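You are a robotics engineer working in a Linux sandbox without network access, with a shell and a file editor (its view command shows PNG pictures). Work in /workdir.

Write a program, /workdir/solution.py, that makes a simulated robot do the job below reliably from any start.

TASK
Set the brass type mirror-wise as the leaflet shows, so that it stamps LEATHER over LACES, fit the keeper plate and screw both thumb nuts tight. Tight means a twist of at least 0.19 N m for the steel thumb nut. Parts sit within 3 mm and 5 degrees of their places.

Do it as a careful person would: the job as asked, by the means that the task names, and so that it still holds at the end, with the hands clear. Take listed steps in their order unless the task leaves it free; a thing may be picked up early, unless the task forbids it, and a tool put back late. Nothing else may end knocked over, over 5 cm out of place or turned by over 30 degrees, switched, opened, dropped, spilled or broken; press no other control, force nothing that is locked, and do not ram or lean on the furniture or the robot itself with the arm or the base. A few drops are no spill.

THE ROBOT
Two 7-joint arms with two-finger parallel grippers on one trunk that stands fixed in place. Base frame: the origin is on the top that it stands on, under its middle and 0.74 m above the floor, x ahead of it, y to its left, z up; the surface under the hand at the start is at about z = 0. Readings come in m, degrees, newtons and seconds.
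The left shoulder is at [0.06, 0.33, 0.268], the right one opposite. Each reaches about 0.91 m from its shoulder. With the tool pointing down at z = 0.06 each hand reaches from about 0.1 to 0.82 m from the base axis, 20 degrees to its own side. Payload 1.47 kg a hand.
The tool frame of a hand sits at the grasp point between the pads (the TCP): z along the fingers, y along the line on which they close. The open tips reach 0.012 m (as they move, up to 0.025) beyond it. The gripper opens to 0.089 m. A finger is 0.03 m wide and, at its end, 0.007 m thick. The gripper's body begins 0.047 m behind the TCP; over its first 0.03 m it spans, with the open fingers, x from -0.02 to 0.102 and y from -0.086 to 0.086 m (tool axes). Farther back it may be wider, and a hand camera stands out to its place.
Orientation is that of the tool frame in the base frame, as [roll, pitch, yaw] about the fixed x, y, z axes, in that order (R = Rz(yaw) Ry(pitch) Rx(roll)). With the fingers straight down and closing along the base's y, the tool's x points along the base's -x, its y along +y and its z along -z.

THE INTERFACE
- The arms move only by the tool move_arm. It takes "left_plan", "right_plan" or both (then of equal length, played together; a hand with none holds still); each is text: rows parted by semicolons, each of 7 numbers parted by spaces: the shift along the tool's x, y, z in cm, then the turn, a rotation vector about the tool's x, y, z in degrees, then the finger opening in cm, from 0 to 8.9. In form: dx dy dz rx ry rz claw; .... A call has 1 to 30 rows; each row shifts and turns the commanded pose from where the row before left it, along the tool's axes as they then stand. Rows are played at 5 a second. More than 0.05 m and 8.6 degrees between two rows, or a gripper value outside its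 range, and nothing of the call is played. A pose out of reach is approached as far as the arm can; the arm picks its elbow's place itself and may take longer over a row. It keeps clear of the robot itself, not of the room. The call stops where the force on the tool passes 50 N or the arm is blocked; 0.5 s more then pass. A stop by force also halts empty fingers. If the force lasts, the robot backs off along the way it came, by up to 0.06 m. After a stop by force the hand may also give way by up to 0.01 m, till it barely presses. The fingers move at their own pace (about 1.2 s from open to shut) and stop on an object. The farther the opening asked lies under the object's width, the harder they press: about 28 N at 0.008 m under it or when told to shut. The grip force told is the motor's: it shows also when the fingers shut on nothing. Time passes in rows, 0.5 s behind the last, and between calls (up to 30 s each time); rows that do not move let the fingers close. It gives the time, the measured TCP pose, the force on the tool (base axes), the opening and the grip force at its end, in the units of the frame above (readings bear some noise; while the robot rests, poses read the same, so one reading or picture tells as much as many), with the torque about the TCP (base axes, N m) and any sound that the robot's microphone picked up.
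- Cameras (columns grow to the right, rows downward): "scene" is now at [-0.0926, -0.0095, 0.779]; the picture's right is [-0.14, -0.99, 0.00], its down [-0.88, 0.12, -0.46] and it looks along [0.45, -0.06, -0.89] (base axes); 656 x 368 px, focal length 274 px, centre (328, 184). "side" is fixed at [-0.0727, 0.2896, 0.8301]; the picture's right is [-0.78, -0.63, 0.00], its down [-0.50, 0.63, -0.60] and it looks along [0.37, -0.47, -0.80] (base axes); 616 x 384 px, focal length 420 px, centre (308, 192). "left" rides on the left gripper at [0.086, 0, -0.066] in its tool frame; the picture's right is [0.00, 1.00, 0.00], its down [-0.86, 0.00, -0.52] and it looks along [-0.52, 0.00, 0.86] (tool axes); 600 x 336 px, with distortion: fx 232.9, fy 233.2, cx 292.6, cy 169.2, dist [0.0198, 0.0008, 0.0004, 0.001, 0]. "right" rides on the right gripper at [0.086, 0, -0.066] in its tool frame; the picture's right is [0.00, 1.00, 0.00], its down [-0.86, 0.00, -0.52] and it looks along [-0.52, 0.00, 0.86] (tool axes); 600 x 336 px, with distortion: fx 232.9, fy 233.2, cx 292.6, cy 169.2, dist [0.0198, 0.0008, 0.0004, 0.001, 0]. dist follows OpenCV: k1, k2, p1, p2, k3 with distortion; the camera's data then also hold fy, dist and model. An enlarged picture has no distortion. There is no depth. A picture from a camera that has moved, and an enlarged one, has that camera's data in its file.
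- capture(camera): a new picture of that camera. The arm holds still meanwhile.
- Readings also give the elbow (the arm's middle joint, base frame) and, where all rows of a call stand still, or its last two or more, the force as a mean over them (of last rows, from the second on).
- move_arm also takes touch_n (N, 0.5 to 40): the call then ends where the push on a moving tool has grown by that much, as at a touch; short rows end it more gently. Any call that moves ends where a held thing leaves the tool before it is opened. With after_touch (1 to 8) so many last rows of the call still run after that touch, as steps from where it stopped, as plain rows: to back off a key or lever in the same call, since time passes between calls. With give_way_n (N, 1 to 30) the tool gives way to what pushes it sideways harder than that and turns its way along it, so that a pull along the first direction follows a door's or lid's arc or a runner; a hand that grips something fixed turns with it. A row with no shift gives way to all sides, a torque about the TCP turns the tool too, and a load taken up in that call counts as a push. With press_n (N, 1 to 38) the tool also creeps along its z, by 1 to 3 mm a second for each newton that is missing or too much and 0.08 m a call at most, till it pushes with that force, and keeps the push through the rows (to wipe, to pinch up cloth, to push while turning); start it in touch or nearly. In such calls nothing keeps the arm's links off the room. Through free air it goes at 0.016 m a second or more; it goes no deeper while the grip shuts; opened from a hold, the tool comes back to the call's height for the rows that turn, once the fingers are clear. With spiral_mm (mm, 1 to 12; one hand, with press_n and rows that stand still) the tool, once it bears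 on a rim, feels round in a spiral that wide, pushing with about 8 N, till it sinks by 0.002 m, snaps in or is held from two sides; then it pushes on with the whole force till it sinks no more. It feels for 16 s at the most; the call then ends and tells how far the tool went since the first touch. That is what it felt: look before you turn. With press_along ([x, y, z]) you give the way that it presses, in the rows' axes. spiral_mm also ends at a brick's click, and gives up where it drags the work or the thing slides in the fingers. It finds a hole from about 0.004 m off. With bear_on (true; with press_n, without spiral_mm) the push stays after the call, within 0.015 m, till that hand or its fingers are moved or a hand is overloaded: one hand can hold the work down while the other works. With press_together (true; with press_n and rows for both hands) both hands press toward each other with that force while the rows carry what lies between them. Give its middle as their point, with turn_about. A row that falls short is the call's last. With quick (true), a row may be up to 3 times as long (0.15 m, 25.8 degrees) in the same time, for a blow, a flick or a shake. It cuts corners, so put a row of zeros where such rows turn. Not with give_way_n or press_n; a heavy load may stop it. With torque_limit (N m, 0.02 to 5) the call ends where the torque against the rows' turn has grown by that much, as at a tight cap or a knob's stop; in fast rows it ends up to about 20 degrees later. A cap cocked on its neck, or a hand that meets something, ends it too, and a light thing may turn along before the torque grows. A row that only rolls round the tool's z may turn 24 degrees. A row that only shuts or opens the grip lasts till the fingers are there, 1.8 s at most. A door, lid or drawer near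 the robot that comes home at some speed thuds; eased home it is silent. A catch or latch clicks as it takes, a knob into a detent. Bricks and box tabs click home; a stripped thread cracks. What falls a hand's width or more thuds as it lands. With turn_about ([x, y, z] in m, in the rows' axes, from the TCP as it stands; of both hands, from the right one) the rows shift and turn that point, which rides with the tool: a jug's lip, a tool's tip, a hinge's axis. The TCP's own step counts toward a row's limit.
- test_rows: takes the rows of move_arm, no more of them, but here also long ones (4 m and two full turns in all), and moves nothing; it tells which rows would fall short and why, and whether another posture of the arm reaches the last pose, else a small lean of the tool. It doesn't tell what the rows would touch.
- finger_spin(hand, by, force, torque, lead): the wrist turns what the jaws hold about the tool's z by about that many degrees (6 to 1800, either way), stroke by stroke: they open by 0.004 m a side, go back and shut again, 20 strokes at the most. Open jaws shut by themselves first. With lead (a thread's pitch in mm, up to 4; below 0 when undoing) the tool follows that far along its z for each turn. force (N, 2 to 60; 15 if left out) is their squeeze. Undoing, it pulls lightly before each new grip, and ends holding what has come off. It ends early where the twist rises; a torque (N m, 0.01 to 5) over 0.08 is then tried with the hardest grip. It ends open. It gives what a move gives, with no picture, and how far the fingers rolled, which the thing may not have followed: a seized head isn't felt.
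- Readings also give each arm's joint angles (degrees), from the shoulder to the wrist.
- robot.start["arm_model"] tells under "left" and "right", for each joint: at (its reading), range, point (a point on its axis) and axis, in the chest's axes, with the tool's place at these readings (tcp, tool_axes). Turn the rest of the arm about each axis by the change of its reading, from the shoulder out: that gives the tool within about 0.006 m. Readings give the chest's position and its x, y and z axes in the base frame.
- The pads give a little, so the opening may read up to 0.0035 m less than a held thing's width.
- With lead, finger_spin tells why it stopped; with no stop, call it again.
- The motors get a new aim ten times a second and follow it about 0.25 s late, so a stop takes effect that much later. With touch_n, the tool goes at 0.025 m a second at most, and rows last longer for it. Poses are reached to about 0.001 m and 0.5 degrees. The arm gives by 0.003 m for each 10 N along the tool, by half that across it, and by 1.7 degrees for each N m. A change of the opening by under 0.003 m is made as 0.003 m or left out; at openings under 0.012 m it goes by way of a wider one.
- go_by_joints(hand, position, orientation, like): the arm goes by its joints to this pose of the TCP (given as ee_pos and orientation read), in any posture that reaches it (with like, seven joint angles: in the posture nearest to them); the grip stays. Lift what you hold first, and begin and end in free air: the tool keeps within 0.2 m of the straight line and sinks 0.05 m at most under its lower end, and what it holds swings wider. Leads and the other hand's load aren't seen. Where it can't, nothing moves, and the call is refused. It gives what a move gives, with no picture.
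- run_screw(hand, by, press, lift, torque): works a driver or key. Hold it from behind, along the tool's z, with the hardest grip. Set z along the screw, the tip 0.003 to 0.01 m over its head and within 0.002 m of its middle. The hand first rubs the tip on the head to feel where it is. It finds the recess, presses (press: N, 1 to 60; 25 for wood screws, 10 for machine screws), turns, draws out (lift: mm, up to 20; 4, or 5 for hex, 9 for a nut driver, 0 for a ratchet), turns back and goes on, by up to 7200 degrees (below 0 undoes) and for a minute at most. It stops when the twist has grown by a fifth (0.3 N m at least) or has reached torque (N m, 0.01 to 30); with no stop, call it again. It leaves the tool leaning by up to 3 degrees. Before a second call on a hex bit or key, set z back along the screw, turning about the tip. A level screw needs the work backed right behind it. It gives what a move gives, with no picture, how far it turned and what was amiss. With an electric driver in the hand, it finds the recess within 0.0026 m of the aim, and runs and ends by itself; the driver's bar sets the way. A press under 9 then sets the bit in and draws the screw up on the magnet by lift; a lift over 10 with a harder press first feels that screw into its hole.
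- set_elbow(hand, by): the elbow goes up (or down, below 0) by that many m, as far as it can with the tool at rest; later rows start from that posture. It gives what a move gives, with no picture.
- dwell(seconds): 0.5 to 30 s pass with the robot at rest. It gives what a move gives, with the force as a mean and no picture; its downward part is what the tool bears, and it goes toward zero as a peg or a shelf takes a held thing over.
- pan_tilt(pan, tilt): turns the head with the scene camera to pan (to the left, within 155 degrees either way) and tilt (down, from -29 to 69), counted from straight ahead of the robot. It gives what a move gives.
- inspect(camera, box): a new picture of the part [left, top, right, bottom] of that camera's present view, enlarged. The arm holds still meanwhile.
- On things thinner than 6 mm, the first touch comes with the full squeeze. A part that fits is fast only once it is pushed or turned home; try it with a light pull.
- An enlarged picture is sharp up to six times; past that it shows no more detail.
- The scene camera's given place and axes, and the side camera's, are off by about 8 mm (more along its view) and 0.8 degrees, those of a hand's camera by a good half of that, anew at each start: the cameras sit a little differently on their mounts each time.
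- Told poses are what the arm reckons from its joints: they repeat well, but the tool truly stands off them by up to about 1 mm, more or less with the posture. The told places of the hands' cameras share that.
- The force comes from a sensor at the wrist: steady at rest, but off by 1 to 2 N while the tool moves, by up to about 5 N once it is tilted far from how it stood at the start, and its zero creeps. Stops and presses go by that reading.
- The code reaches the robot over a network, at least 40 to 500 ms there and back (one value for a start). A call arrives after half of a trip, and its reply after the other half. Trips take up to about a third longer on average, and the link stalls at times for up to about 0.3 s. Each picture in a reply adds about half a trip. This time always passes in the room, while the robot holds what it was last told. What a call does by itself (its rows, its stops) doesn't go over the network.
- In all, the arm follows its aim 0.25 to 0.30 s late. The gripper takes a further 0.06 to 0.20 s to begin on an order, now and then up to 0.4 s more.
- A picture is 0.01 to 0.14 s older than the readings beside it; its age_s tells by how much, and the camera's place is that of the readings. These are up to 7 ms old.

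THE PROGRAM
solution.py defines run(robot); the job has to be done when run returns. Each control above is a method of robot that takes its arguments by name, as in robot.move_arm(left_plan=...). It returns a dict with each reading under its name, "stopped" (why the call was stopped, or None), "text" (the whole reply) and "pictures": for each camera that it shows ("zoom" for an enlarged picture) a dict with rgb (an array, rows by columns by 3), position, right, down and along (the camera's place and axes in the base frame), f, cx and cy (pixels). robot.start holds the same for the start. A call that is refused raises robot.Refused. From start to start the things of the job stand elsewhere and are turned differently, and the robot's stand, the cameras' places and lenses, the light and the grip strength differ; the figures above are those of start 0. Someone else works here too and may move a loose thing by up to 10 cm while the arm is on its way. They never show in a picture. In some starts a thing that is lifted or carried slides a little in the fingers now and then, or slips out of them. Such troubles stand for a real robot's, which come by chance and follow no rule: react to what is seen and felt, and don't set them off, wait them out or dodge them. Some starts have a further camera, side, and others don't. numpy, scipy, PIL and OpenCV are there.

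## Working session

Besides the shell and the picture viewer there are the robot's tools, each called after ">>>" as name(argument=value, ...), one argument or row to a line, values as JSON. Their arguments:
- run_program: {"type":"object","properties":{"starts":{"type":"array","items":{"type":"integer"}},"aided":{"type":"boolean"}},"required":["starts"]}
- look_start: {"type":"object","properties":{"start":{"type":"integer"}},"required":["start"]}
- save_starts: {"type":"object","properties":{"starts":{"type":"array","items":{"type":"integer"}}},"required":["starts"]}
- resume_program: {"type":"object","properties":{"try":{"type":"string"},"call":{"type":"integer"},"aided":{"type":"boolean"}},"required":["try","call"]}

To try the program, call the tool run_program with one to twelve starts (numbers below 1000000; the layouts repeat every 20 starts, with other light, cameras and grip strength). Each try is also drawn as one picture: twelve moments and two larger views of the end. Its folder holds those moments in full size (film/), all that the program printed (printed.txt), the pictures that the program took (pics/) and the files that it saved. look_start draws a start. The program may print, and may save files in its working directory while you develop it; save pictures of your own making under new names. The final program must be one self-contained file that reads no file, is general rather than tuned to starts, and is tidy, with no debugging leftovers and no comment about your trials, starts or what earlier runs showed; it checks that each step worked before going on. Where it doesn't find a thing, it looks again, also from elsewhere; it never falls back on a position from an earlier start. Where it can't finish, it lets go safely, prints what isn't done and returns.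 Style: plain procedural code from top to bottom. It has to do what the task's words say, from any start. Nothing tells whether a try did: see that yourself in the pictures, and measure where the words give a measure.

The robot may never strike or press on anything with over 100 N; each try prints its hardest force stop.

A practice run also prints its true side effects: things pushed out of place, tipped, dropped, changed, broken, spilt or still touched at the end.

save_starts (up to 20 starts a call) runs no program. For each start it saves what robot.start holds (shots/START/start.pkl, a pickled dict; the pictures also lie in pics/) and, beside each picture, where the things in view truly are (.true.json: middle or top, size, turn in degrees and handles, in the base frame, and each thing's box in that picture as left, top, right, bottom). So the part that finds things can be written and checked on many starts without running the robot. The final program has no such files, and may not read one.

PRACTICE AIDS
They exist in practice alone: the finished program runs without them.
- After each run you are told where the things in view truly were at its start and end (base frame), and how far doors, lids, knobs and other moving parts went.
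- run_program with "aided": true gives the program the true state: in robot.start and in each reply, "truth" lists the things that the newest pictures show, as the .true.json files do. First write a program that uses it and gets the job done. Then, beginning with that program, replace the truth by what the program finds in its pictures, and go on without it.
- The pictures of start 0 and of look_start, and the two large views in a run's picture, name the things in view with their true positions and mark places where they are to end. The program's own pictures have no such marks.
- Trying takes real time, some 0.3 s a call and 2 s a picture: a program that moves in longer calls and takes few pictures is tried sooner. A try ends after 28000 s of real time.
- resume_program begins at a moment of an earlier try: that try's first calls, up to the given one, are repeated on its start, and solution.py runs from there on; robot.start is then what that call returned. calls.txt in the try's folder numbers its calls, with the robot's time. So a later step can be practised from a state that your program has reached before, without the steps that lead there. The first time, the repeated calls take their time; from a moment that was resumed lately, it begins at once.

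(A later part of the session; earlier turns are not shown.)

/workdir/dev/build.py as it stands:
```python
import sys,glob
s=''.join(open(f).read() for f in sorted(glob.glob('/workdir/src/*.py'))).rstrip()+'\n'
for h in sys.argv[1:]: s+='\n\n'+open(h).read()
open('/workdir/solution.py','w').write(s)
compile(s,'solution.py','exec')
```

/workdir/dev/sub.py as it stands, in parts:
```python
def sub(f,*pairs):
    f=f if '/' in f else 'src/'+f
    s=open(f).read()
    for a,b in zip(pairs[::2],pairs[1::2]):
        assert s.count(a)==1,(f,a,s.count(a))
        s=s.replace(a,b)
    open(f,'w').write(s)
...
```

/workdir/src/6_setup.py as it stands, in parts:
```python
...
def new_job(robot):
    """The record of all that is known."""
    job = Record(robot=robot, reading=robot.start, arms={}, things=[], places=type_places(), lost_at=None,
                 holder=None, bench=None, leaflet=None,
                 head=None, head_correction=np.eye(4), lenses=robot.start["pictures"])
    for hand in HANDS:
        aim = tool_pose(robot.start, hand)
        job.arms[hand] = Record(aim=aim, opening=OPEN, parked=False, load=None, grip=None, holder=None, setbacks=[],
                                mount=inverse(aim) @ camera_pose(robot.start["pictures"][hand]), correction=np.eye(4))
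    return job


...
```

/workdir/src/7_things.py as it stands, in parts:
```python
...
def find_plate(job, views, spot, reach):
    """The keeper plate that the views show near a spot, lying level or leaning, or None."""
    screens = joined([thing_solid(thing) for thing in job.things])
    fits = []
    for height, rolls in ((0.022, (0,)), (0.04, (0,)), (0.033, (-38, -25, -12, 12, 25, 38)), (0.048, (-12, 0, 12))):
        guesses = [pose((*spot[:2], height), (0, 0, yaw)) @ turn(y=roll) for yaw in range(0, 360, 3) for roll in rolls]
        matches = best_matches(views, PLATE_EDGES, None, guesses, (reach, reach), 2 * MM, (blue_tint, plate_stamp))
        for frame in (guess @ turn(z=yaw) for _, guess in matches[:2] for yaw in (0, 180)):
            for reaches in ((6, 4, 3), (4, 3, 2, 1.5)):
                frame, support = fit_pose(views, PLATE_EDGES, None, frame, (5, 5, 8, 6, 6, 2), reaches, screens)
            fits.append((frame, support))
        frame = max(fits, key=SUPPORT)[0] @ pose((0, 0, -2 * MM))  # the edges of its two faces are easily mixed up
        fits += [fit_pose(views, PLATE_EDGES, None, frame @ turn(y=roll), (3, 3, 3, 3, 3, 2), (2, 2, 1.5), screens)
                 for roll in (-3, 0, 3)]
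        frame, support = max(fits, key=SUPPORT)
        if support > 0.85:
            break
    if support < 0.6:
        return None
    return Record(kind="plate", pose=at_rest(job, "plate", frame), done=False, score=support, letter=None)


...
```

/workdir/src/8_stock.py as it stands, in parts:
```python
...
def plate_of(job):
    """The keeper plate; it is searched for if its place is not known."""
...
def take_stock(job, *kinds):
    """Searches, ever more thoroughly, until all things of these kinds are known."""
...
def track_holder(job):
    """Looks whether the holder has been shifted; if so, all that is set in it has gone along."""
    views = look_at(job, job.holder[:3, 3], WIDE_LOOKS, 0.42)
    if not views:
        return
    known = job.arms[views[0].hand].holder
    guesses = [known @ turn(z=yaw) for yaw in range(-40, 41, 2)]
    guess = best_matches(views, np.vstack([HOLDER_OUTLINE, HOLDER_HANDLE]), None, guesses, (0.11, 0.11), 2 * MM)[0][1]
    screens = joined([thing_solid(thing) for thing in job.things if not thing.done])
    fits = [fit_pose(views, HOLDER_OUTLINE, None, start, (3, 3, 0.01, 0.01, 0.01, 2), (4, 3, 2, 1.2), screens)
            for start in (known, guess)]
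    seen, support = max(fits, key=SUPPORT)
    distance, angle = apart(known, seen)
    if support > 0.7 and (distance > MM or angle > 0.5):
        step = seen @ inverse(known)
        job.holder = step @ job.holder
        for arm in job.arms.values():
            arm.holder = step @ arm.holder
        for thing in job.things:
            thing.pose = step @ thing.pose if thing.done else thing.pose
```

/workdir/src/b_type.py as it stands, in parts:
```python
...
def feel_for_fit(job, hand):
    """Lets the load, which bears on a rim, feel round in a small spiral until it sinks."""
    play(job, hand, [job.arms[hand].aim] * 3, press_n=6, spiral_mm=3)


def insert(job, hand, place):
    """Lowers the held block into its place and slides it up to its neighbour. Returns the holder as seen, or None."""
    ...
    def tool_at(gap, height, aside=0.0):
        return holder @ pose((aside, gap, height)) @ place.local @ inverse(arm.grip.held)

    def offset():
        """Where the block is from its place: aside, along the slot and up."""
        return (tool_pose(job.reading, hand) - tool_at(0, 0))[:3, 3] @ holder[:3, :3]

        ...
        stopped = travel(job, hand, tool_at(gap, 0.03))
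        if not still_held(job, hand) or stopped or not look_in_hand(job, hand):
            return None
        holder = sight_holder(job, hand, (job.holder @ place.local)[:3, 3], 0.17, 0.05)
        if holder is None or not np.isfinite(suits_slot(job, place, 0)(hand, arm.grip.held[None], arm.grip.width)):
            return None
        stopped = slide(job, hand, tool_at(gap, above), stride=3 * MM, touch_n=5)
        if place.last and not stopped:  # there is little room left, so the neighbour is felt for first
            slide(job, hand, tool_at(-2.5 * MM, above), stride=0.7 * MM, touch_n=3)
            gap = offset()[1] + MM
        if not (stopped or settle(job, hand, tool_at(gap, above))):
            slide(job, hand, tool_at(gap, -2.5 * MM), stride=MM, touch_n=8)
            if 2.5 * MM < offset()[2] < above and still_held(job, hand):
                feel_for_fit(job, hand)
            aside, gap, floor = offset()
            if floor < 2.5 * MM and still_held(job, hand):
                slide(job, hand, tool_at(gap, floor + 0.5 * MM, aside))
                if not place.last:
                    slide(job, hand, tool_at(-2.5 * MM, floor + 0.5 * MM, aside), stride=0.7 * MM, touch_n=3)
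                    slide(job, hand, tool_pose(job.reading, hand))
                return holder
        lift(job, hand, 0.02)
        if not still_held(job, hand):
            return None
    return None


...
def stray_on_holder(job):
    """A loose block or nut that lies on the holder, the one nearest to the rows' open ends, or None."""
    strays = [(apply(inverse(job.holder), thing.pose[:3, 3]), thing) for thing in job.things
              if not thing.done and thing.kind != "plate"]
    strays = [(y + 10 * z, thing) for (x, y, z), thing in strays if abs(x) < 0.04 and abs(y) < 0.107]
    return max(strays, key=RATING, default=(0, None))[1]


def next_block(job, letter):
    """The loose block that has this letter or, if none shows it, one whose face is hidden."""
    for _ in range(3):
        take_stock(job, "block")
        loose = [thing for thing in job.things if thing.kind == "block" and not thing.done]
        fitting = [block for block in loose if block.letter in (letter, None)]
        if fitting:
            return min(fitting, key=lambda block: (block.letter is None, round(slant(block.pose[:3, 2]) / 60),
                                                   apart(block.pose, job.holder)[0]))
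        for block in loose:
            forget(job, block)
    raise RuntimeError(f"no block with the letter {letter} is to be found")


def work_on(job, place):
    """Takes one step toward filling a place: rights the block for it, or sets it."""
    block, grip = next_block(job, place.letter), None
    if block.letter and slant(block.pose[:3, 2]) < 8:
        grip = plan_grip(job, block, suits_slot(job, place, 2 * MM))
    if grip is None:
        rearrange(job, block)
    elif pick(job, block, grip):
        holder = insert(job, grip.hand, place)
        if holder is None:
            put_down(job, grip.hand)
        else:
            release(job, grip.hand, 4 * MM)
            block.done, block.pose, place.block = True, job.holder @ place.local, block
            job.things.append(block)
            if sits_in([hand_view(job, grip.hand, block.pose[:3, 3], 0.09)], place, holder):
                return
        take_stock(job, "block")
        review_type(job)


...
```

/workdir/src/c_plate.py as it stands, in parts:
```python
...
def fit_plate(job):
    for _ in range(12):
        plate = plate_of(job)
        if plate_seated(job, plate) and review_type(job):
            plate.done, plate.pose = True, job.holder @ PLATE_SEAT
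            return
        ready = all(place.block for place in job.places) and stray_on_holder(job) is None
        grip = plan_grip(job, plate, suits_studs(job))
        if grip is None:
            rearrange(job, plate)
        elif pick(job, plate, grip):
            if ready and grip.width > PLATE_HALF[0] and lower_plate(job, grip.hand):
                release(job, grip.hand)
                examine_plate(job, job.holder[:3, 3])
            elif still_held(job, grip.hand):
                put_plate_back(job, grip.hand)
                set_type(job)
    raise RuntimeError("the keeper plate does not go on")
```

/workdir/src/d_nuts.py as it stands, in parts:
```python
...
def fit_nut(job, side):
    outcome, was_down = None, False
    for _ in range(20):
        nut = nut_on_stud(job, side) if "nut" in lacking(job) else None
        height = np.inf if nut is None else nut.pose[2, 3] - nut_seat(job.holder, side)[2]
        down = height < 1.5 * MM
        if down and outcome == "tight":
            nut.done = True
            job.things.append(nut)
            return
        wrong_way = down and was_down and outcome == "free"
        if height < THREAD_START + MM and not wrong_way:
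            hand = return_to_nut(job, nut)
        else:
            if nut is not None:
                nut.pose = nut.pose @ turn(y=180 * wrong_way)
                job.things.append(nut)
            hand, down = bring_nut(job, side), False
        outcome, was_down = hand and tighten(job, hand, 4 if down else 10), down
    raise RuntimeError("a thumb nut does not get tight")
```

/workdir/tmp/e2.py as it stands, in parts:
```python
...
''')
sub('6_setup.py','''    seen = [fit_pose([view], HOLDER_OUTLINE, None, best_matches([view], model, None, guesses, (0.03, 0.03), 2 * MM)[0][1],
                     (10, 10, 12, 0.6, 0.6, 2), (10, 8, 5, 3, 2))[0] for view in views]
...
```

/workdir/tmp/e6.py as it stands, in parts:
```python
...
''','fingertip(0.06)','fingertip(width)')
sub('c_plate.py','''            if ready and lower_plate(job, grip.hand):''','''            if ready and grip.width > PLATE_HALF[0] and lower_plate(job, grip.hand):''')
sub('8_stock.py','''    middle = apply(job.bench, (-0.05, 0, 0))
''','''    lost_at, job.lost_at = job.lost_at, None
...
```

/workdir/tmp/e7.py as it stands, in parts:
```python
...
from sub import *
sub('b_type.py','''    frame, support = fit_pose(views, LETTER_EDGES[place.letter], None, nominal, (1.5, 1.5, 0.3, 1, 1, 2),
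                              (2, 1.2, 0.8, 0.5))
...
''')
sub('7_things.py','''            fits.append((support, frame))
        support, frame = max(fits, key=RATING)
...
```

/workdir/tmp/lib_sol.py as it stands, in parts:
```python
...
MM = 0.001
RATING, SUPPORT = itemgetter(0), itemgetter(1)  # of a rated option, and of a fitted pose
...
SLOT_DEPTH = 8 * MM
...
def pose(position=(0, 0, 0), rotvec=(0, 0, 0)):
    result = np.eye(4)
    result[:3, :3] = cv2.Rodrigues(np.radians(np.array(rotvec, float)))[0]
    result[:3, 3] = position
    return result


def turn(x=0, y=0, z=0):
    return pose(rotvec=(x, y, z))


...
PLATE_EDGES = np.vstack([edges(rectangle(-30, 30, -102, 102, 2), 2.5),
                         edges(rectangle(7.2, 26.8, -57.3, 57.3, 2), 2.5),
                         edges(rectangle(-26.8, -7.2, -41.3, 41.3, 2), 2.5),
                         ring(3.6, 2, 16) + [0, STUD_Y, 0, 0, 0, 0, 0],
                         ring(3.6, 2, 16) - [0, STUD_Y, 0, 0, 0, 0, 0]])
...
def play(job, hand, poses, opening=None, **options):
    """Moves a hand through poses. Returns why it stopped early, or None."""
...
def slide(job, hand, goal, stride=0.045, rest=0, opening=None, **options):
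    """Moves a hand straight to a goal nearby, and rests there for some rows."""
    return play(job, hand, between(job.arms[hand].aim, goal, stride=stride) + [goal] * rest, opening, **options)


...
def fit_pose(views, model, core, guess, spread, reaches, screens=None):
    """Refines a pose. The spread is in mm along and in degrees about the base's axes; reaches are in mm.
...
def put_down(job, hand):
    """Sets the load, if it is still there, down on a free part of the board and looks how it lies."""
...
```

```bash
cd /workdir && cat dev/t_ins.py; python3 dev/t_ins.py 'runs/0[12]*' 2>&1 | tail -60; cat tmp/t_pl.py; cat dev/sub.py; cat dev/brief.sh
```

```text
import re,sys,glob,numpy as np
np.set_printoptions(precision=1,suppress=True)
for r in sorted(sum([glob.glob(p) for p in sys.argv[1:]],[])):
    L=open(r+'/log.txt').read().split('\n'); print(r)
    for i,l in enumerate(L):
        if '= sight_holder' in l and 'TRUE-EST' in l and 'TRUE-EST' in L[i-1] and 'in hand' in L[i-1]:
            v=lambda s:np.array(s.split('TRUE-EST')[1].strip(' []').split(),float)
            pk=[x for x in L[max(0,i-8):i] if 'pick ' in x and '|' in x]
            nxt=L[i+1:i+4]; sp=[x for x in nxt if 'spiral' in x]
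            m=re.search(r'err (\[.*?\]) F (\[.*?\])',nxt[0]); s=[x for x in L[i+1:i+8] if ' sits ' in x]
            print('  ',l[7:13],(pk[-1].split('pick ')[1][:7]+pk[-1].split('|')[1][:22]) if pk else '','rel',(v(L[i-1])-v(l))[:2],'sup',L[i-1].split('sup')[1][:5],l.split('sup')[1][:5],'err',m and m[1],'SPIRAL '+sp[0].split('err')[1][:18] if sp else '')
runs/010_start0
runs/011_start0
runs/012_start4
Traceback (most recent call last):
  File "/workdir/dev/t_ins.py", line 4, in <module>
    L=open(r+'/log.txt').read().split('\n'); print(r)
      ~~~~^^^^^^^^^^^^^^
FileNotFoundError: [Errno 2] No such file or directory: 'runs/013_start0/log.txt'
import sys,re,time; sys.path.insert(0,'dev')
from lg import *
S=lib(); np.set_printoptions(precision=1,suppress=True,linewidth=200)
r=sys.argv[1]; L,_=load(r); ims=[]
ex={int(m[1]):m[2] for m in re.finditer(r' c(\d+) *= examine_plate (.*)',open(r+'/log.txt').read())}
for tag,call,views,extra in L:
    if tag=='look' and call in ex and (len(sys.argv)<3 or str(call) in sys.argv[2:]):
        vs=[view_of(S,d) for d in views]; t=time.time(); p=S.find_plate(extra[1],vs,extra[0],0.12)
        print(call,'%.1fs'%(time.time()-t),None if p is None else (p.pose[:3,3]*1000,S.rotvec_of(p.pose),round(p.score,2)))
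        ims+=[S_ if (S_:=None) else (draw(S,v,p.pose,S.PLATE_EDGES) if p else v.rgb) for v in vs]
sheet(ims[:6],2,'tmp/m.png',1)
def sub(f,*pairs):
    f=f if '/' in f else 'src/'+f
    s=open(f).read()
    for a,b in zip(pairs[::2],pairs[1::2]):
        assert s.count(a)==1,(f,a,s.count(a))
        s=s.replace(a,b)
    open(f,'w').write(s)
def redef(f,name,text):
    import re
    f=f if '/' in f else 'src/'+f
    s=open(f).read(); a=s.index('def %s('%name); m=re.search(r'\n\n\n(?=\S|$)|\Z',s[a:])
    open(f,'w').write(s[:a]+text.strip('\n')+(s[a+m.start():] or '\n'))
#!/bin/bash
# brief.sh run : the unusual lines of a log
grep -E "LOST|FAULT|PRINT|drag|spiral|FAILED|False|SOUND|cross|out of reach|None$|Error|end cpu|= tighten|nut_on|= examine_plate" $1/log.txt | grep -v "overviews False" | cut -c1-${2:-150}
```

```bash
cd /workdir && ls runs; for r in runs/01[5-9]* runs/02*; do [ -f $r/log.txt ] && grep -B1 -A1 -H spiral $r/log.txt | cut -c1-200 | sed "s#runs/##; s#/log.txt##" ; done | grep -v "^--" | awk '{print}' | cut -c1-170 | head -120
```

```text
002_start0
003_start0
004_start0
005_start0
005_start1
005_start10
005_start3
006_start1
006_start16
006_start7
007_start2
007_start21
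008_start43
008_start46
008_start47
008_start55
008_start56
008_start58
009_start2
010_start0
011_start0
012_start4
013_start0
014_start1
014_start4
014_start7
015_start1
015_start4
016_start4
017_start4
018_start4
019_start101
019_start107
019_start109
020_start109
021_start109
022_start23
022_start35
022_start36
023_start23
023_start35
023_start36
024_start35
016_start4- 311.1 c205 in hand True shift [-0.  0.  0.] rot [ 0.   0.  -0.1] sup 0.86
016_start4: 316.1 c207 spiral TOP 1.8 [1.7 0.2 2.7] [-0.4 -0.2 -0.1] False
016_start4: 323.9 c208   move left {'press_n': 6, 'spiral_mm': 3} err [-1.2 -0.1 -2.8] F [-1.  -0.5  1.3] w18.1 stopped in row 3 (left hand): it sank and bears again, or 
016_start4: 323.9 c208 spiral [ 0.6 -0.1  0.2] [-1.  -0.5  1.3] stopped in row 3 (left hand): it sank and bears again, or is held from two sides; the commanded pose is no
016_start4- 332.7 c214   move left {'touch_n': 6} err [0.8 0.3 5.1] F [-0.4  0.2  1.1] w18.1 TOUCH
016_start4: 332.7 c214 spiral TOP -1.8 [-1.   0.3  8.1] [-0.4  0.2  1.1] True
016_start4: 337.1 c215   move left {'press_n': 6, 'spiral_mm': 3} err [ 1.5  0.3 -8. ] F [-0.6 -0.2  1.1] w18.1 stopped in row 3 (left hand): it sank and bears again, or 
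016_start4: 337.1 c215 spiral [0.5 0.6 0.1] [-0.6 -0.2  1.1] stopped in row 3 (left hand): it sank and bears again, or is held from two sides; the commanded pose is now t
016_start4- 342.9 c220 in hand True shift [-0.  0.  0.] rot [0. 0. 0.] sup 0.86
018_start4-1236.2 c31      move left {'touch_n': 5} err [0.  0.3 8.8] F [-0.2  0.7  1.3] w23.3 TOUCH
018_start4:1242.7 c32      move left {'press_n': 6, 'spiral_mm': 3} err [-0.4 -1.4 -3.1] F [ 0.  -0.5  1.4] w23.3 stopped in row 3 (left hand): it sank and bears again, o
018_start4-1242.7 c32  = start_nut True
019_start107-1200.3 c729     move right {'touch_n': 8} err [ 0.8  1.3 10.5] F [-1.2 -0.1  1. ] w17.9 TOUCH
019_start107:1205.6 c730     move right {'press_n': 6, 'spiral_mm': 3} err [-2.5 -0.1 -8.2] F [-0.7 -0.5  1.3] w17.9 stopped in row 3 (right hand): it sank and bears agai
019_start107-1209.5 c732     move right {'touch_n': 3} err [ 0.1  2.8 -0.2] F [-0.6  1.  -0.4] w17.9 TOUCH
019_start107-1711.9 c1055    move right {'touch_n': 8} err [ 0.5  0.5 10.8] F [-1.1  0.   0.4] w17.9 TOUCH
019_start107:1716.8 c1056    move right {'press_n': 6, 'spiral_mm': 3} err [-2.   0.9 -8.3] F [-0.6 -0.5  0.8] w17.9 stopped in row 3 (right hand): it sank and bears agai
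019_start107-1720.8 c1058    move right {'touch_n': 3} err [0.1 2.5 0.1] F [-0.3  1.  -0.6] w17.9 TOUCH
019_start107-1920.8 c1195    move left {'touch_n': 8} err [ 0.7 -0.7 10.7] F [ 0.6  0.3 -0.4] w17.9 TOUCH
019_start107:1926.1 c1196    move left {'press_n': 6, 'spiral_mm': 3} err [-2.9 -1.2 -8.4] F [ 0.7  0.7 -0.1] w17.9 stopped in row 3 (left hand): it sank and bears again,
019_start107-1928.9 c1198    move left {'touch_n': 3} err [ 0.2  3.3 -0.4] F [ 1.1  1.2 -1.1] w17.9 TOUCH
019_start107-2095.9 c1310    move left {'touch_n': 8} err [ 0.3 -0.5 10.7] F [ 0.8  0.5 -0.2] w17.9 TOUCH
019_start107:2100.9 c1311    move left {'press_n': 6, 'spiral_mm': 3} err [-2.1 -0.5 -8.3] F [1.4 0.3 0.3] w17.9 stopped in row 3 (left hand): it sank and bears again, or
019_start107-2105.1 c1315  sits True R R like 0.92 sup 1.00 [-0.8 -0.5  0. ] [ 0.  -0.1  0. ]
019_start107-2244.5 c1413    move left {'touch_n': 5} err [-0.2  0.8  9.3] F [ 1.   0.2 -0.5] w24.3 TOUCH
019_start107:2253.4 c1414    move left {'press_n': 6, 'spiral_mm': 3} err [-3.  -1.7 -4.1] F [ 0.8 -0.2 -0.5] w23.2 stopped in row 3 (left hand): it sank and bears again,
019_start107-2253.4 c1414= start_nut True
019_start107-2584.0 c1497    move left {'touch_n': 5} err [-0.4 -0.4  8.6] F [ 0.2  0.2 -0.8] w23.2 TOUCH
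019_start107:2587.3 c1498    move left {'press_n': 6, 'spiral_mm': 3} err [-0.4  0.  -8.3] F [ 0.3  0.6 -0.4] w23.2 stopped in row 3 (left hand): it sank and bears again,
019_start107-2587.3 c1498= start_nut True
019_start109- 845.2 c573     move left {'touch_n': 8} err [ 0.4 -1.  10.3] F [ 0.3 -0.4  0.8] w18.0 TOUCH
019_start109: 848.9 c574     move left {'press_n': 6, 'spiral_mm': 3} err [-1.3  1.8 -8.3] F [0.4 0.3 0.2] w18.0 stopped in row 3 (left hand): it sank and bears again, or
019_start109- 852.7 c576     move left {'touch_n': 3} err [ 0.3  2.1 -0.4] F [0.4 1.1 0. ] w18.0 TOUCH
019_start109- 935.9 c636     move right {'touch_n': 8} err [ 0.6  0.2 10.5] F [-0.2 -0.2  0.2] w18.0 TOUCH
019_start109: 940.8 c637     move right {'press_n': 6, 'spiral_mm': 3} err [-2.1 -1.9 -8.1] F [ 0.6 -0.1  0.8] w18.0 stopped in row 3 (right hand): it sank and bears agai
019_start109- 944.5 c639     move right {'touch_n': 3} err [0.3 1.3 0.1] F [ 0.   0.8 -1.1] w18.0 
019_start109-1047.4 c713     move right {'touch_n': 7} err [ 0.2  0.8 13.2] F [0.1 0.2 0.1] w60.0 TOUCH
019_start109:1052.5 c714     move right {'press_n': 6, 'spiral_mm': 3} err [ -0.6  -2.2 -10.9] F [-0.7 -0.5  0.9] w60.0 stopped in row 3 (right hand): it sank and bears a
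019_start109-1052.5 c714 = lower_plate True
020_start109-1192.2 c60      move right {'touch_n': 5} err [-0.2  0.2  8.3] F [-0.4 -0.2  0.3] w23.2 TOUCH
020_start109:1195.4 c61      move right {'press_n': 6, 'spiral_mm': 3} err [-0.7 -0.9 -8.1] F [0.  0.  1.1] w23.2 stopped in row 3 (right hand): it sank and bears again, 
020_start109-1198.1 c64    in hand True shift [-0.1 -0.  -0. ] rot [-0.  -0.3 -0. ] sup 0.71 TRUE-EST [-0.5  0.7  0.3]
022_start35- 352.2 c255     move right {'touch_n': 8} err [ 0.  -0.   9.6] F [-0.2 -0.4  0.5] w18.0 TOUCH
022_start35: 357.3 c256     move right {'press_n': 6, 'spiral_mm': 3} err [-1.4 -0.8 -7.9] F [ 0.  -0.1  0.5] w18.0 stopped in row 3 (right hand): it sank and bears again
022_start35- 360.6 c258     move right {'touch_n': 3} err [-0.   2.1 -0.5] F [ 0.3  0.6 -0.7] w18.0 TOUCH
022_start35- 397.8 c286     move right {'touch_n': 8} err [ 0.6  0.6 10.9] F [ 0.1 -0.3  0.5] w18.0 TOUCH
022_start35: 403.0 c287     move right {'press_n': 6, 'spiral_mm': 3} err [-2.6 -1.  -8.5] F [ 0.5 -0.4  0.7] w18.0 stopped in row 3 (right hand): it sank and bears again
022_start35- 406.2 c289     move right {'touch_n': 3} err [ 0.3  3.1 -0.1] F [ 0.4  0.6 -0.3] w18.0 TOUCH
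023_start23- 350.1 c275     move left {'touch_n': 8} err [-0.3 -0.8  6.7] F [0.3 1.3 1.1] w18.1 TOUCH
023_start23: 358.1 c276     move left {'press_n': 6, 'spiral_mm': 3} err [-4.8  0.4 -0.3] F [0.5 0.7 1.2] w18.1 stopped in row 3 (left hand): it sank and bears again, or 
023_start23- 360.4 c279   in hand True shift [-0.2  0.   3.8] rot [-0.3 -0.3  0.1] sup 0.84 TRUE-EST [ 1.  -1.6 -0.3]
023_start23- 658.6 c496     move right {'touch_n': 8} err [-0.3 -0.  11.9] F [ 0.2 -0.6  0.8] w18.1 TOUCH
023_start23: 661.5 c497     move right {'press_n': 6, 'spiral_mm': 3} err [ 1.3  0.  -8.5] F [-0.2 -0.9  0.8] w18.1 stopped in row 3 (right hand): it sank and bears again
023_start23- 664.3 c499     move right {'touch_n': 3} err [0.1 4.1 0.1] F [ 0.5  0.8 -0.4] w18.1 TOUCH
023_start23-1409.7 c1018    move right {'touch_n': 8} err [0.4 0.6 9.8] F [ 1.5 -0.6 -0.3] w18.1 TOUCH
023_start23:1422.5 c1019    move right {'press_n': 6, 'spiral_mm': 3} err [-0.2 -4.  -8. ] F [ 0.8 -0.5  0.3] w18.1 stopped in row 3 (right hand): it sank and bears again
023_start23-1425.1 c1021    move right {'touch_n': 3} err [-0.1  1.7 -0.3] F [ 0.8  0.6 -0.5] w18.1 TOUCH
023_start23-1461.2 c1048    move right {'touch_n': 8} err [-0.6  0.1 10.4] F [ 0.5 -0.9  0.9] w18.1 TOUCH
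023_start23:1465.6 c1049    move right {'press_n': 6, 'spiral_mm': 3} err [ 1.6 -0.9 -8.1] F [ 0.6 -0.2  0.9] w18.1 stopped in row 3 (right hand): it sank and bears again
023_start23-1469.2 c1053  sits True R R like 0.98 sup 1.00 [-0.1 -0.2 -0. ] [-0.1  0.2  0.2]
023_start23-1556.2 c1114    move left {'touch_n': 8} err [ 0.3 -0.1  9.8] F [ 0.9  0.2 -0.2] w18.1 TOUCH
023_start23:1574.3 c1115    move left {'press_n': 6, 'spiral_mm': 3} err [-0.4  0.5 -7.8] F [0.9 2.5 5.3] w18.1 
023_start23-1576.5 c1117    move left {'touch_n': 3} err [ 0.2  5.5 -0.5] F [0.1 0.5 0.2] w18.1 TOUCH
023_start23-2201.3 c1591    move left {'touch_n': 5} err [-0.5  0.6  8.9] F [-0.2  0.5  1.4] w24.8 TOUCH
023_start23:2207.7 c1592    move left {'press_n': 6, 'spiral_mm': 3} err [ 0.9 -2.5 -3.8] F [ 1.7 -2.6  0.6] w24.8 stopped in row 3 (left hand): it sank and bears again, 
023_start23-2207.7 c1592= start_nut True
023_start35- 392.4 c285     move right {'touch_n': 8} err [ 0.2  0.5 10.5] F [ 0.5 -0.6  0.4] w18.0 TOUCH
023_start35: 397.0 c286     move right {'press_n': 6, 'spiral_mm': 3} err [-2.1 -0.9 -8.2] F [ 0.6 -0.6  1. ] w18.0 stopped in row 3 (right hand): it sank and bears again
023_start35- 400.5 c288     move right {'touch_n': 3} err [ 0.4  2.4 -0.4] F [ 0.6  0.5 -0.3] w18.0 TOUCH
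023_start35-1425.7 c969     move right {'touch_n': 8} err [ 0.6  0.6 10.6] F [-0.3 -0.8  0.7] w18.0 TOUCH
023_start35:1430.7 c970     move right {'press_n': 6, 'spiral_mm': 3} err [-2.1 -0.9 -8.3] F [-0.1 -1.2  0.8] w18.0 stopped in row 3 (right hand): it sank and bears again
023_start35-1434.1 c972     move right {'touch_n': 3} err [0.7 2.3 0.5] F [-0.1  0.  -0.7] w18.0 TOUCH
023_start35-1560.5 c1054    move right {'touch_n': 8} err [ 0.3  0.4 11. ] F [-0.4 -0.6  0.8] w18.0 TOUCH
023_start35:1565.5 c1055    move right {'press_n': 6, 'spiral_mm': 3} err [-2.4 -2.8 -8.3] F [ 0.1 -1.   0.8] w18.0 stopped in row 3 (right hand): it sank and bears again
023_start35-1568.3 c1057    move right {'touch_n': 3} err [0.2 2.6 0. ] F [-0.3  0.2 -0.4] w18.0 TOUCH
024_start35-1892.5 c90      move left {'touch_n': 7} err [ 0.6 -0.1 11.5] F [-0.5 -0.1  0.4] w60.0 TOUCH
024_start35:1899.9 c91      move left {'press_n': 6, 'spiral_mm': 3} err [-0.2  2.1 -8.8] F [ 0.1 -0.9  0.4] w60.0 stopped in row 3 (left hand): it sank and bears again, 
024_start35-1899.9 c91  = lower_plate True
```

```bash
cd /workdir && cp -r src tmp/src_ctx6a && cat > tmp/e8.py <<'EOF'
import sys; sys.path.insert(0,'dev')
from sub import *
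sub('6_setup.py',"holder=None, bench=None, leaflet=None,\n                 head=None,","holder=None, holder_pushed=False, bench=None, leaflet=None,\n                 head=None,")
sub('8_stock.py','''    if not views:
        return
    known = job.arms''','''    if not views:
        return
    job.holder_pushed = False
    known = job.arms''')
sub('b_type.py','''until it sinks."""
    play(job, hand, [job.arms[hand].aim] * 3, press_n=6, spiral_mm=3)
''','''until it sinks."""
    play(job, hand, [job.arms[hand].aim] * 3, press_n=6, spiral_mm=3)
    job.holder_pushed = True
''',
"slide(job, hand, tool_at(-2.5 * MM, above), stride","slide(job, hand, tool_at(-5 * MM, above), stride",
"if 2.5 * MM < offset()[2] < above and","if SLOT_DEPTH - 2.5 * MM < offset()[2] < above and",
"tool_at(-2.5 * MM, floor + 0.5 * MM, aside)","tool_at(-5 * MM, floor + 0.5 * MM, aside)",
'''        take_stock(job, "block")
        if stray_on_holder(job) is not None:
''','''        if job.holder_pushed:
            track_holder(job)
        take_stock(job, "block")
        if stray_on_holder(job) is not None:
''')
sub('c_plate.py','''        plate = plate_of(job)
        if plate_seated''','''        plate = plate_of(job)
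        if job.holder_pushed:
            track_holder(job)
        if plate_seated''')
sub('d_nuts.py','''        put_down(job, grip.hand)
        track_holder(job)
''','''        put_down(job, grip.hand)
        job.holder_pushed = True
''','''    for _ in range(20):
        nut = nut_on_stud''','''    for _ in range(20):
        if job.holder_pushed:
            track_holder(job)
        nut = nut_on_stud''')
sub('7_things.py','''        frame = max(fits, key=SUPPORT)[0] @ pose((0, 0, -2 * MM))  # the edges of its two faces are easily mixed up
        fits += [fit_pose(views, PLATE_EDGES, None, frame @ turn(y=roll), (3, 3, 3, 3, 3, 2), (2, 2, 1.5), screens)
                 for roll in (-3, 0, 3)]
''','''        frame = max(fits, key=SUPPORT)[0]  # the edges of its two faces are easily mixed up
        guesses = [frame @ pose((x * MM, 0, z * MM), (0, roll, 0))
                   for x, z in ((0, -2), (-2, -2), (2, -2), (-2, 0), (2, 0), (0, 2)) for roll in (-3, 0, 3)]
        fits += [fit_pose(views, PLATE_EDGES, None, guess, (3, 3, 3, 3, 3, 2), (2, 2, 1.5), screens)
                 for guess in guesses]
''')
EOF
python3 tmp/e8.py && python3 dev/build.py && cat dev/lg.py | head -40; for r in runs/023_start35 runs/024_start35 runs/023_start36 runs/023_start23 runs/019_start109; do echo $r; grep "= examine_plate" $r/log.txt | cut -c1-120; python3 tmp/t_pl.py $r; done
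```

```text
import pickle,sys,glob,numpy as np,cv2
sys.path.insert(0,'/workdir')
def load(p): return pickle.load(open(p+'/log.pkl','rb'))
def img(v): return cv2.imdecode(v['png'],1)
def sheet(ims,cols,out,scale=1):
    ims=[cv2.resize(np.clip(i,0,255).astype(np.uint8),None,fx=scale,fy=scale,interpolation=cv2.INTER_AREA) for i in ims]
    h=max(i.shape[0] for i in ims); w=max(i.shape[1] for i in ims); rows=-(-len(ims)//cols)
    S=np.zeros((rows*h,cols*w,3),np.uint8)
    for k,i in enumerate(ims):
        if i.ndim==2: i=np.dstack([i]*3)
        S[k//cols*h:k//cols*h+i.shape[0],k%cols*w:k%cols*w+i.shape[1]]=i
    cv2.imwrite(out,S[...,::-1])
import json,os
def lib():
    import types
    m=types.ModuleType('sol'); s=''.join(open(f).read() for f in sorted(glob.glob('/workdir/src/*.py')))
    open('/workdir/tmp/lib_sol.py','w').write(s); exec(compile(s,'/workdir/tmp/lib_sol.py','exec'),m.__dict__); return m
def pic(path):
    j=json.load(open(path[:-4]+'.json')); j['rgb']=cv2.imread(path)[...,::-1]; return j
def view_of(S,d):
    v=S.Record(**d); v.rgb=cv2.GaussianBlur(img(d).astype(np.float32),(0,0),0.8); return v
def draw(S,v,frame,model,core=None,im=None,col=(255,0,0)):
    im=np.clip(v.rgb,0,255).astype(np.uint8).copy() if im is None else im
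    p=S.seen_edges(model,core,frame,v.pose[:3,3])
    for x,y in S.project(v,S.apply(frame,p[:,:3])):
        if abs(x)<2000 and abs(y)<2000: cv2.circle(im,(int(round(x*16)),int(round(y*16))),16,col,-1,shift=4)
    return im
def looks(S,pattern='/workdir/runs/00[78]*'):
    for r in sorted(glob.glob(pattern)):
        L,T,J=load(r)
        if J is None: continue
        for t in T:
            vs=[e[1] for e in L if e[0][0]=='look' and e[0][1]==t['name'] and np.allclose(e[0][2],t['centre'])]
            if vs: yield r.split('_')[-1],t,[view_of(S,v) for v in vs],J
runs/023_start35
 127.3 c90  = examine_plate plate None [250.4 -70.7  23.1] tilt1 yaw-0.4 s0.98
1704.9 c1148= examine_plate None
1738.4 c1154= examine_plate None
1789.5 c1173= examine_plate plate None [311.9 -99.5  35. ] tilt36 yaw0.6 s0.62
1832.2 c1194  = examine_plate plate None [310.6 -99.3  32.2] tilt36 yaw0.5 s0.72
1870.2 c1207    = examine_plate None
1918.3 c1226= examine_plate None
1951.2 c1232= examine_plate None
2002.3 c1251= examine_plate None
2075.7 c1273= examine_plate plate None [ 311.6 -107.9   35. ] tilt36 yaw0.3 s0.62
2102.5 c1284  = examine_plate plate None [ 309.8 -107.8   33.5] tilt38 yaw-0.0 s0.84
2140.0 c1297    = examine_plate plate None [ 311.5 -107.8   34.5] tilt36 yaw0.1 s0.64
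2180.9 c1318  = examine_plate plate None [ 310.3 -107.8   32.1] tilt36 yaw0.3 s0.72
2219.1 c1332    = examine_plate plate None [ 310.5 -108.1   32.8] tilt36 yaw0.4 s0.67
2258.2 c1346    = examine_plate plate None [ 310.7 -108.4   34.1] tilt36 yaw0.6 s0.69
2312.1 c1370    = examine_plate plate None [ 311.5 -108.    34.4] tilt36 yaw0.2 s0.65
2356.6 c1386    = examine_plate plate None [ 311.3 -108.4   32.8] tilt36 yaw0.4 s0.65
2397.0 c1399    = examine_plate plate None [ 312.1 -108.1   35. ] tilt36 yaw0.7 s0.62
2439.3 c1420  = examine_plate plate None [ 310.8 -108.3   32.7] tilt36 yaw0.5 s0.73
90 2.0s (array([250.3, -70.7,  23.1]), array([-0.3, -0.9, -0.4]), 0.96)
1148 14.1s (array([ 309.8, -100.1,   33.6]), array([  0.1, -38.6,   0.4]), 0.85)
1154 19.1s (array([ 309.8, -100.2,   33.6]), array([  0.1, -38.6,   0.4]), 0.84)
1173 13.9s (array([310.4, -99.6,  33.8]), array([  0.3, -38.8,   0.2]), 0.87)
1194 18.9s (array([310. , -99.9,  34.4]), array([ -0.2, -38.3,   0.5]), 0.84)
1207 19.3s (array([ 310.1, -108.1,   33. ]), array([  0.2, -36. ,   0.1]), 0.8)
1226 19.6s (array([ 309.3, -108.6,   33.5]), array([  0.1, -38.4,   0. ]), 0.84)
1232 20.6s (array([ 309.2, -108.6,   33.5]), array([  0. , -38.4,   0.1]), 0.84)
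1251 18.1s (array([ 310.1, -107.8,   33.7]), array([  0.1, -38.5,  -0.1]), 0.86)
1273 19.2s (array([ 310. , -107.9,   33.5]), array([  0.1, -38.6,  -0.1]), 0.86)
1284 27.5s (array([ 309.8, -107.8,   33.3]), array([  0.1, -38.4,  -0. ]), 0.85)
1297 20.8s (array([ 310.2, -107.8,   33.7]), array([  0.1, -38.5,   0.1]), 0.9)
1318 22.8s (array([ 309.7, -108.3,   34. ]), array([ -0.2, -38.2,   0.3]), 0.83)
1332 27.4s (array([ 309.7, -108.2,   33.2]), array([  0.2, -38.3,   0.2]), 0.81)
1346 16.4s (array([ 309.5, -108.4,   33.4]), array([ -0.1, -38.4,   0.3]), 0.85)
1370 16.7s (array([ 310.2, -108. ,   33.4]), array([  0.1, -38.5,   0.2]), 0.9)
1386 27.0s (array([ 310.3, -108.4,   33. ]), array([  0.3, -38.4,   0.2]), 0.85)
1399 17.5s (array([ 310.6, -108.2,   33.9]), array([  0.3, -38.5,   0.3]), 0.88)
1420 23.4s (array([ 310.2, -108.8,   34.7]), array([ -0.3, -38.2,   0.6]), 0.84)
runs/024_start35
1712.4 c7   = examine_plate plate None [ 311.5 -100.1   35.1] tilt36 yaw0.5 s0.60
1766.8 c21      = examine_plate plate None [ 309.1 -108.6   33.5] tilt38 yaw0.0 s0.82
1840.1 c55  = examine_plate plate None [251.3 -71.2  22.8] tilt0 yaw-0.0 s1.00
1911.0 c101 = examine_plate plate None [350.  -71.3  32. ] tilt0 yaw-0.5 s0.91
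7 31.3s (array([ 309.8, -100.1,   33.6]), array([  0.1, -38.6,   0.4]), 0.83)
21 29.0s (array([ 309.1, -108.6,   33.5]), array([  0. , -38.4,  -0. ]), 0.82)
55 3.0s (array([251.2, -71.2,  22.7]), array([-0.3, -0.3, -0. ]), 0.99)
101 3.1s (array([350. , -71.3,  32. ]), array([-0. ,  0. , -0.5]), 0.89)
runs/023_start36
 143.1 c89  = examine_plate plate None [248.6 -35.2  23.4] tilt2 yaw0.1 s0.92
89 2.7s (array([248.6, -35.2,  23.3]), array([-0.2, -2. ,  0.2]), 0.92)
runs/023_start23
 108.6 c89  = examine_plate plate None [249.   16.1  23.4] tilt2 yaw-0.2 s0.95
2098.6 c1518= examine_plate plate None [307.7 -10.1  37.6] tilt32 yaw-0.1 s0.97
2146.3 c1547= examine_plate plate None [344.3  13.3  32. ] tilt0 yaw-1.9 s0.92
89 3.2s (array([249. ,  16.1,  23.3]), array([ 0. , -1.7, -0.3]), 0.94)
1518 18.0s (array([307.7, -10.1,  37.6]), array([  1.5, -32.4,   0.3]), 0.97)
1547 3.0s (array([344.3,  14.1,  32. ]), array([-0. ,  0. , -1.9]), 0.92)
runs/019_start109
 120.1 c88  = examine_plate plate None [249.6  15.2  23.2] tilt2 yaw0.1 s0.91
1062.4 c723 = examine_plate plate None [351.3  15.   32. ] tilt0 yaw0.2 s0.94
88 3.7s (array([249.6,  15.2,  23.1]), array([-0.2, -1.8,  0.1]), 0.9)
723 19.2s (array([351.3,  15. ,  32. ]), array([ 0. , -0. ,  0.2]), 0.94)
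```

```bash
cd /workdir && python3 dev/build.py dev/hook_log.py && nproc && free -g | head -2 && df -h . | tail -1
```

```text
2
               total        used        free      shared  buff/cache   available
Mem:               3           0           3           0           0           3
/dev/vda        252G  3.0G   79G   4% /
```

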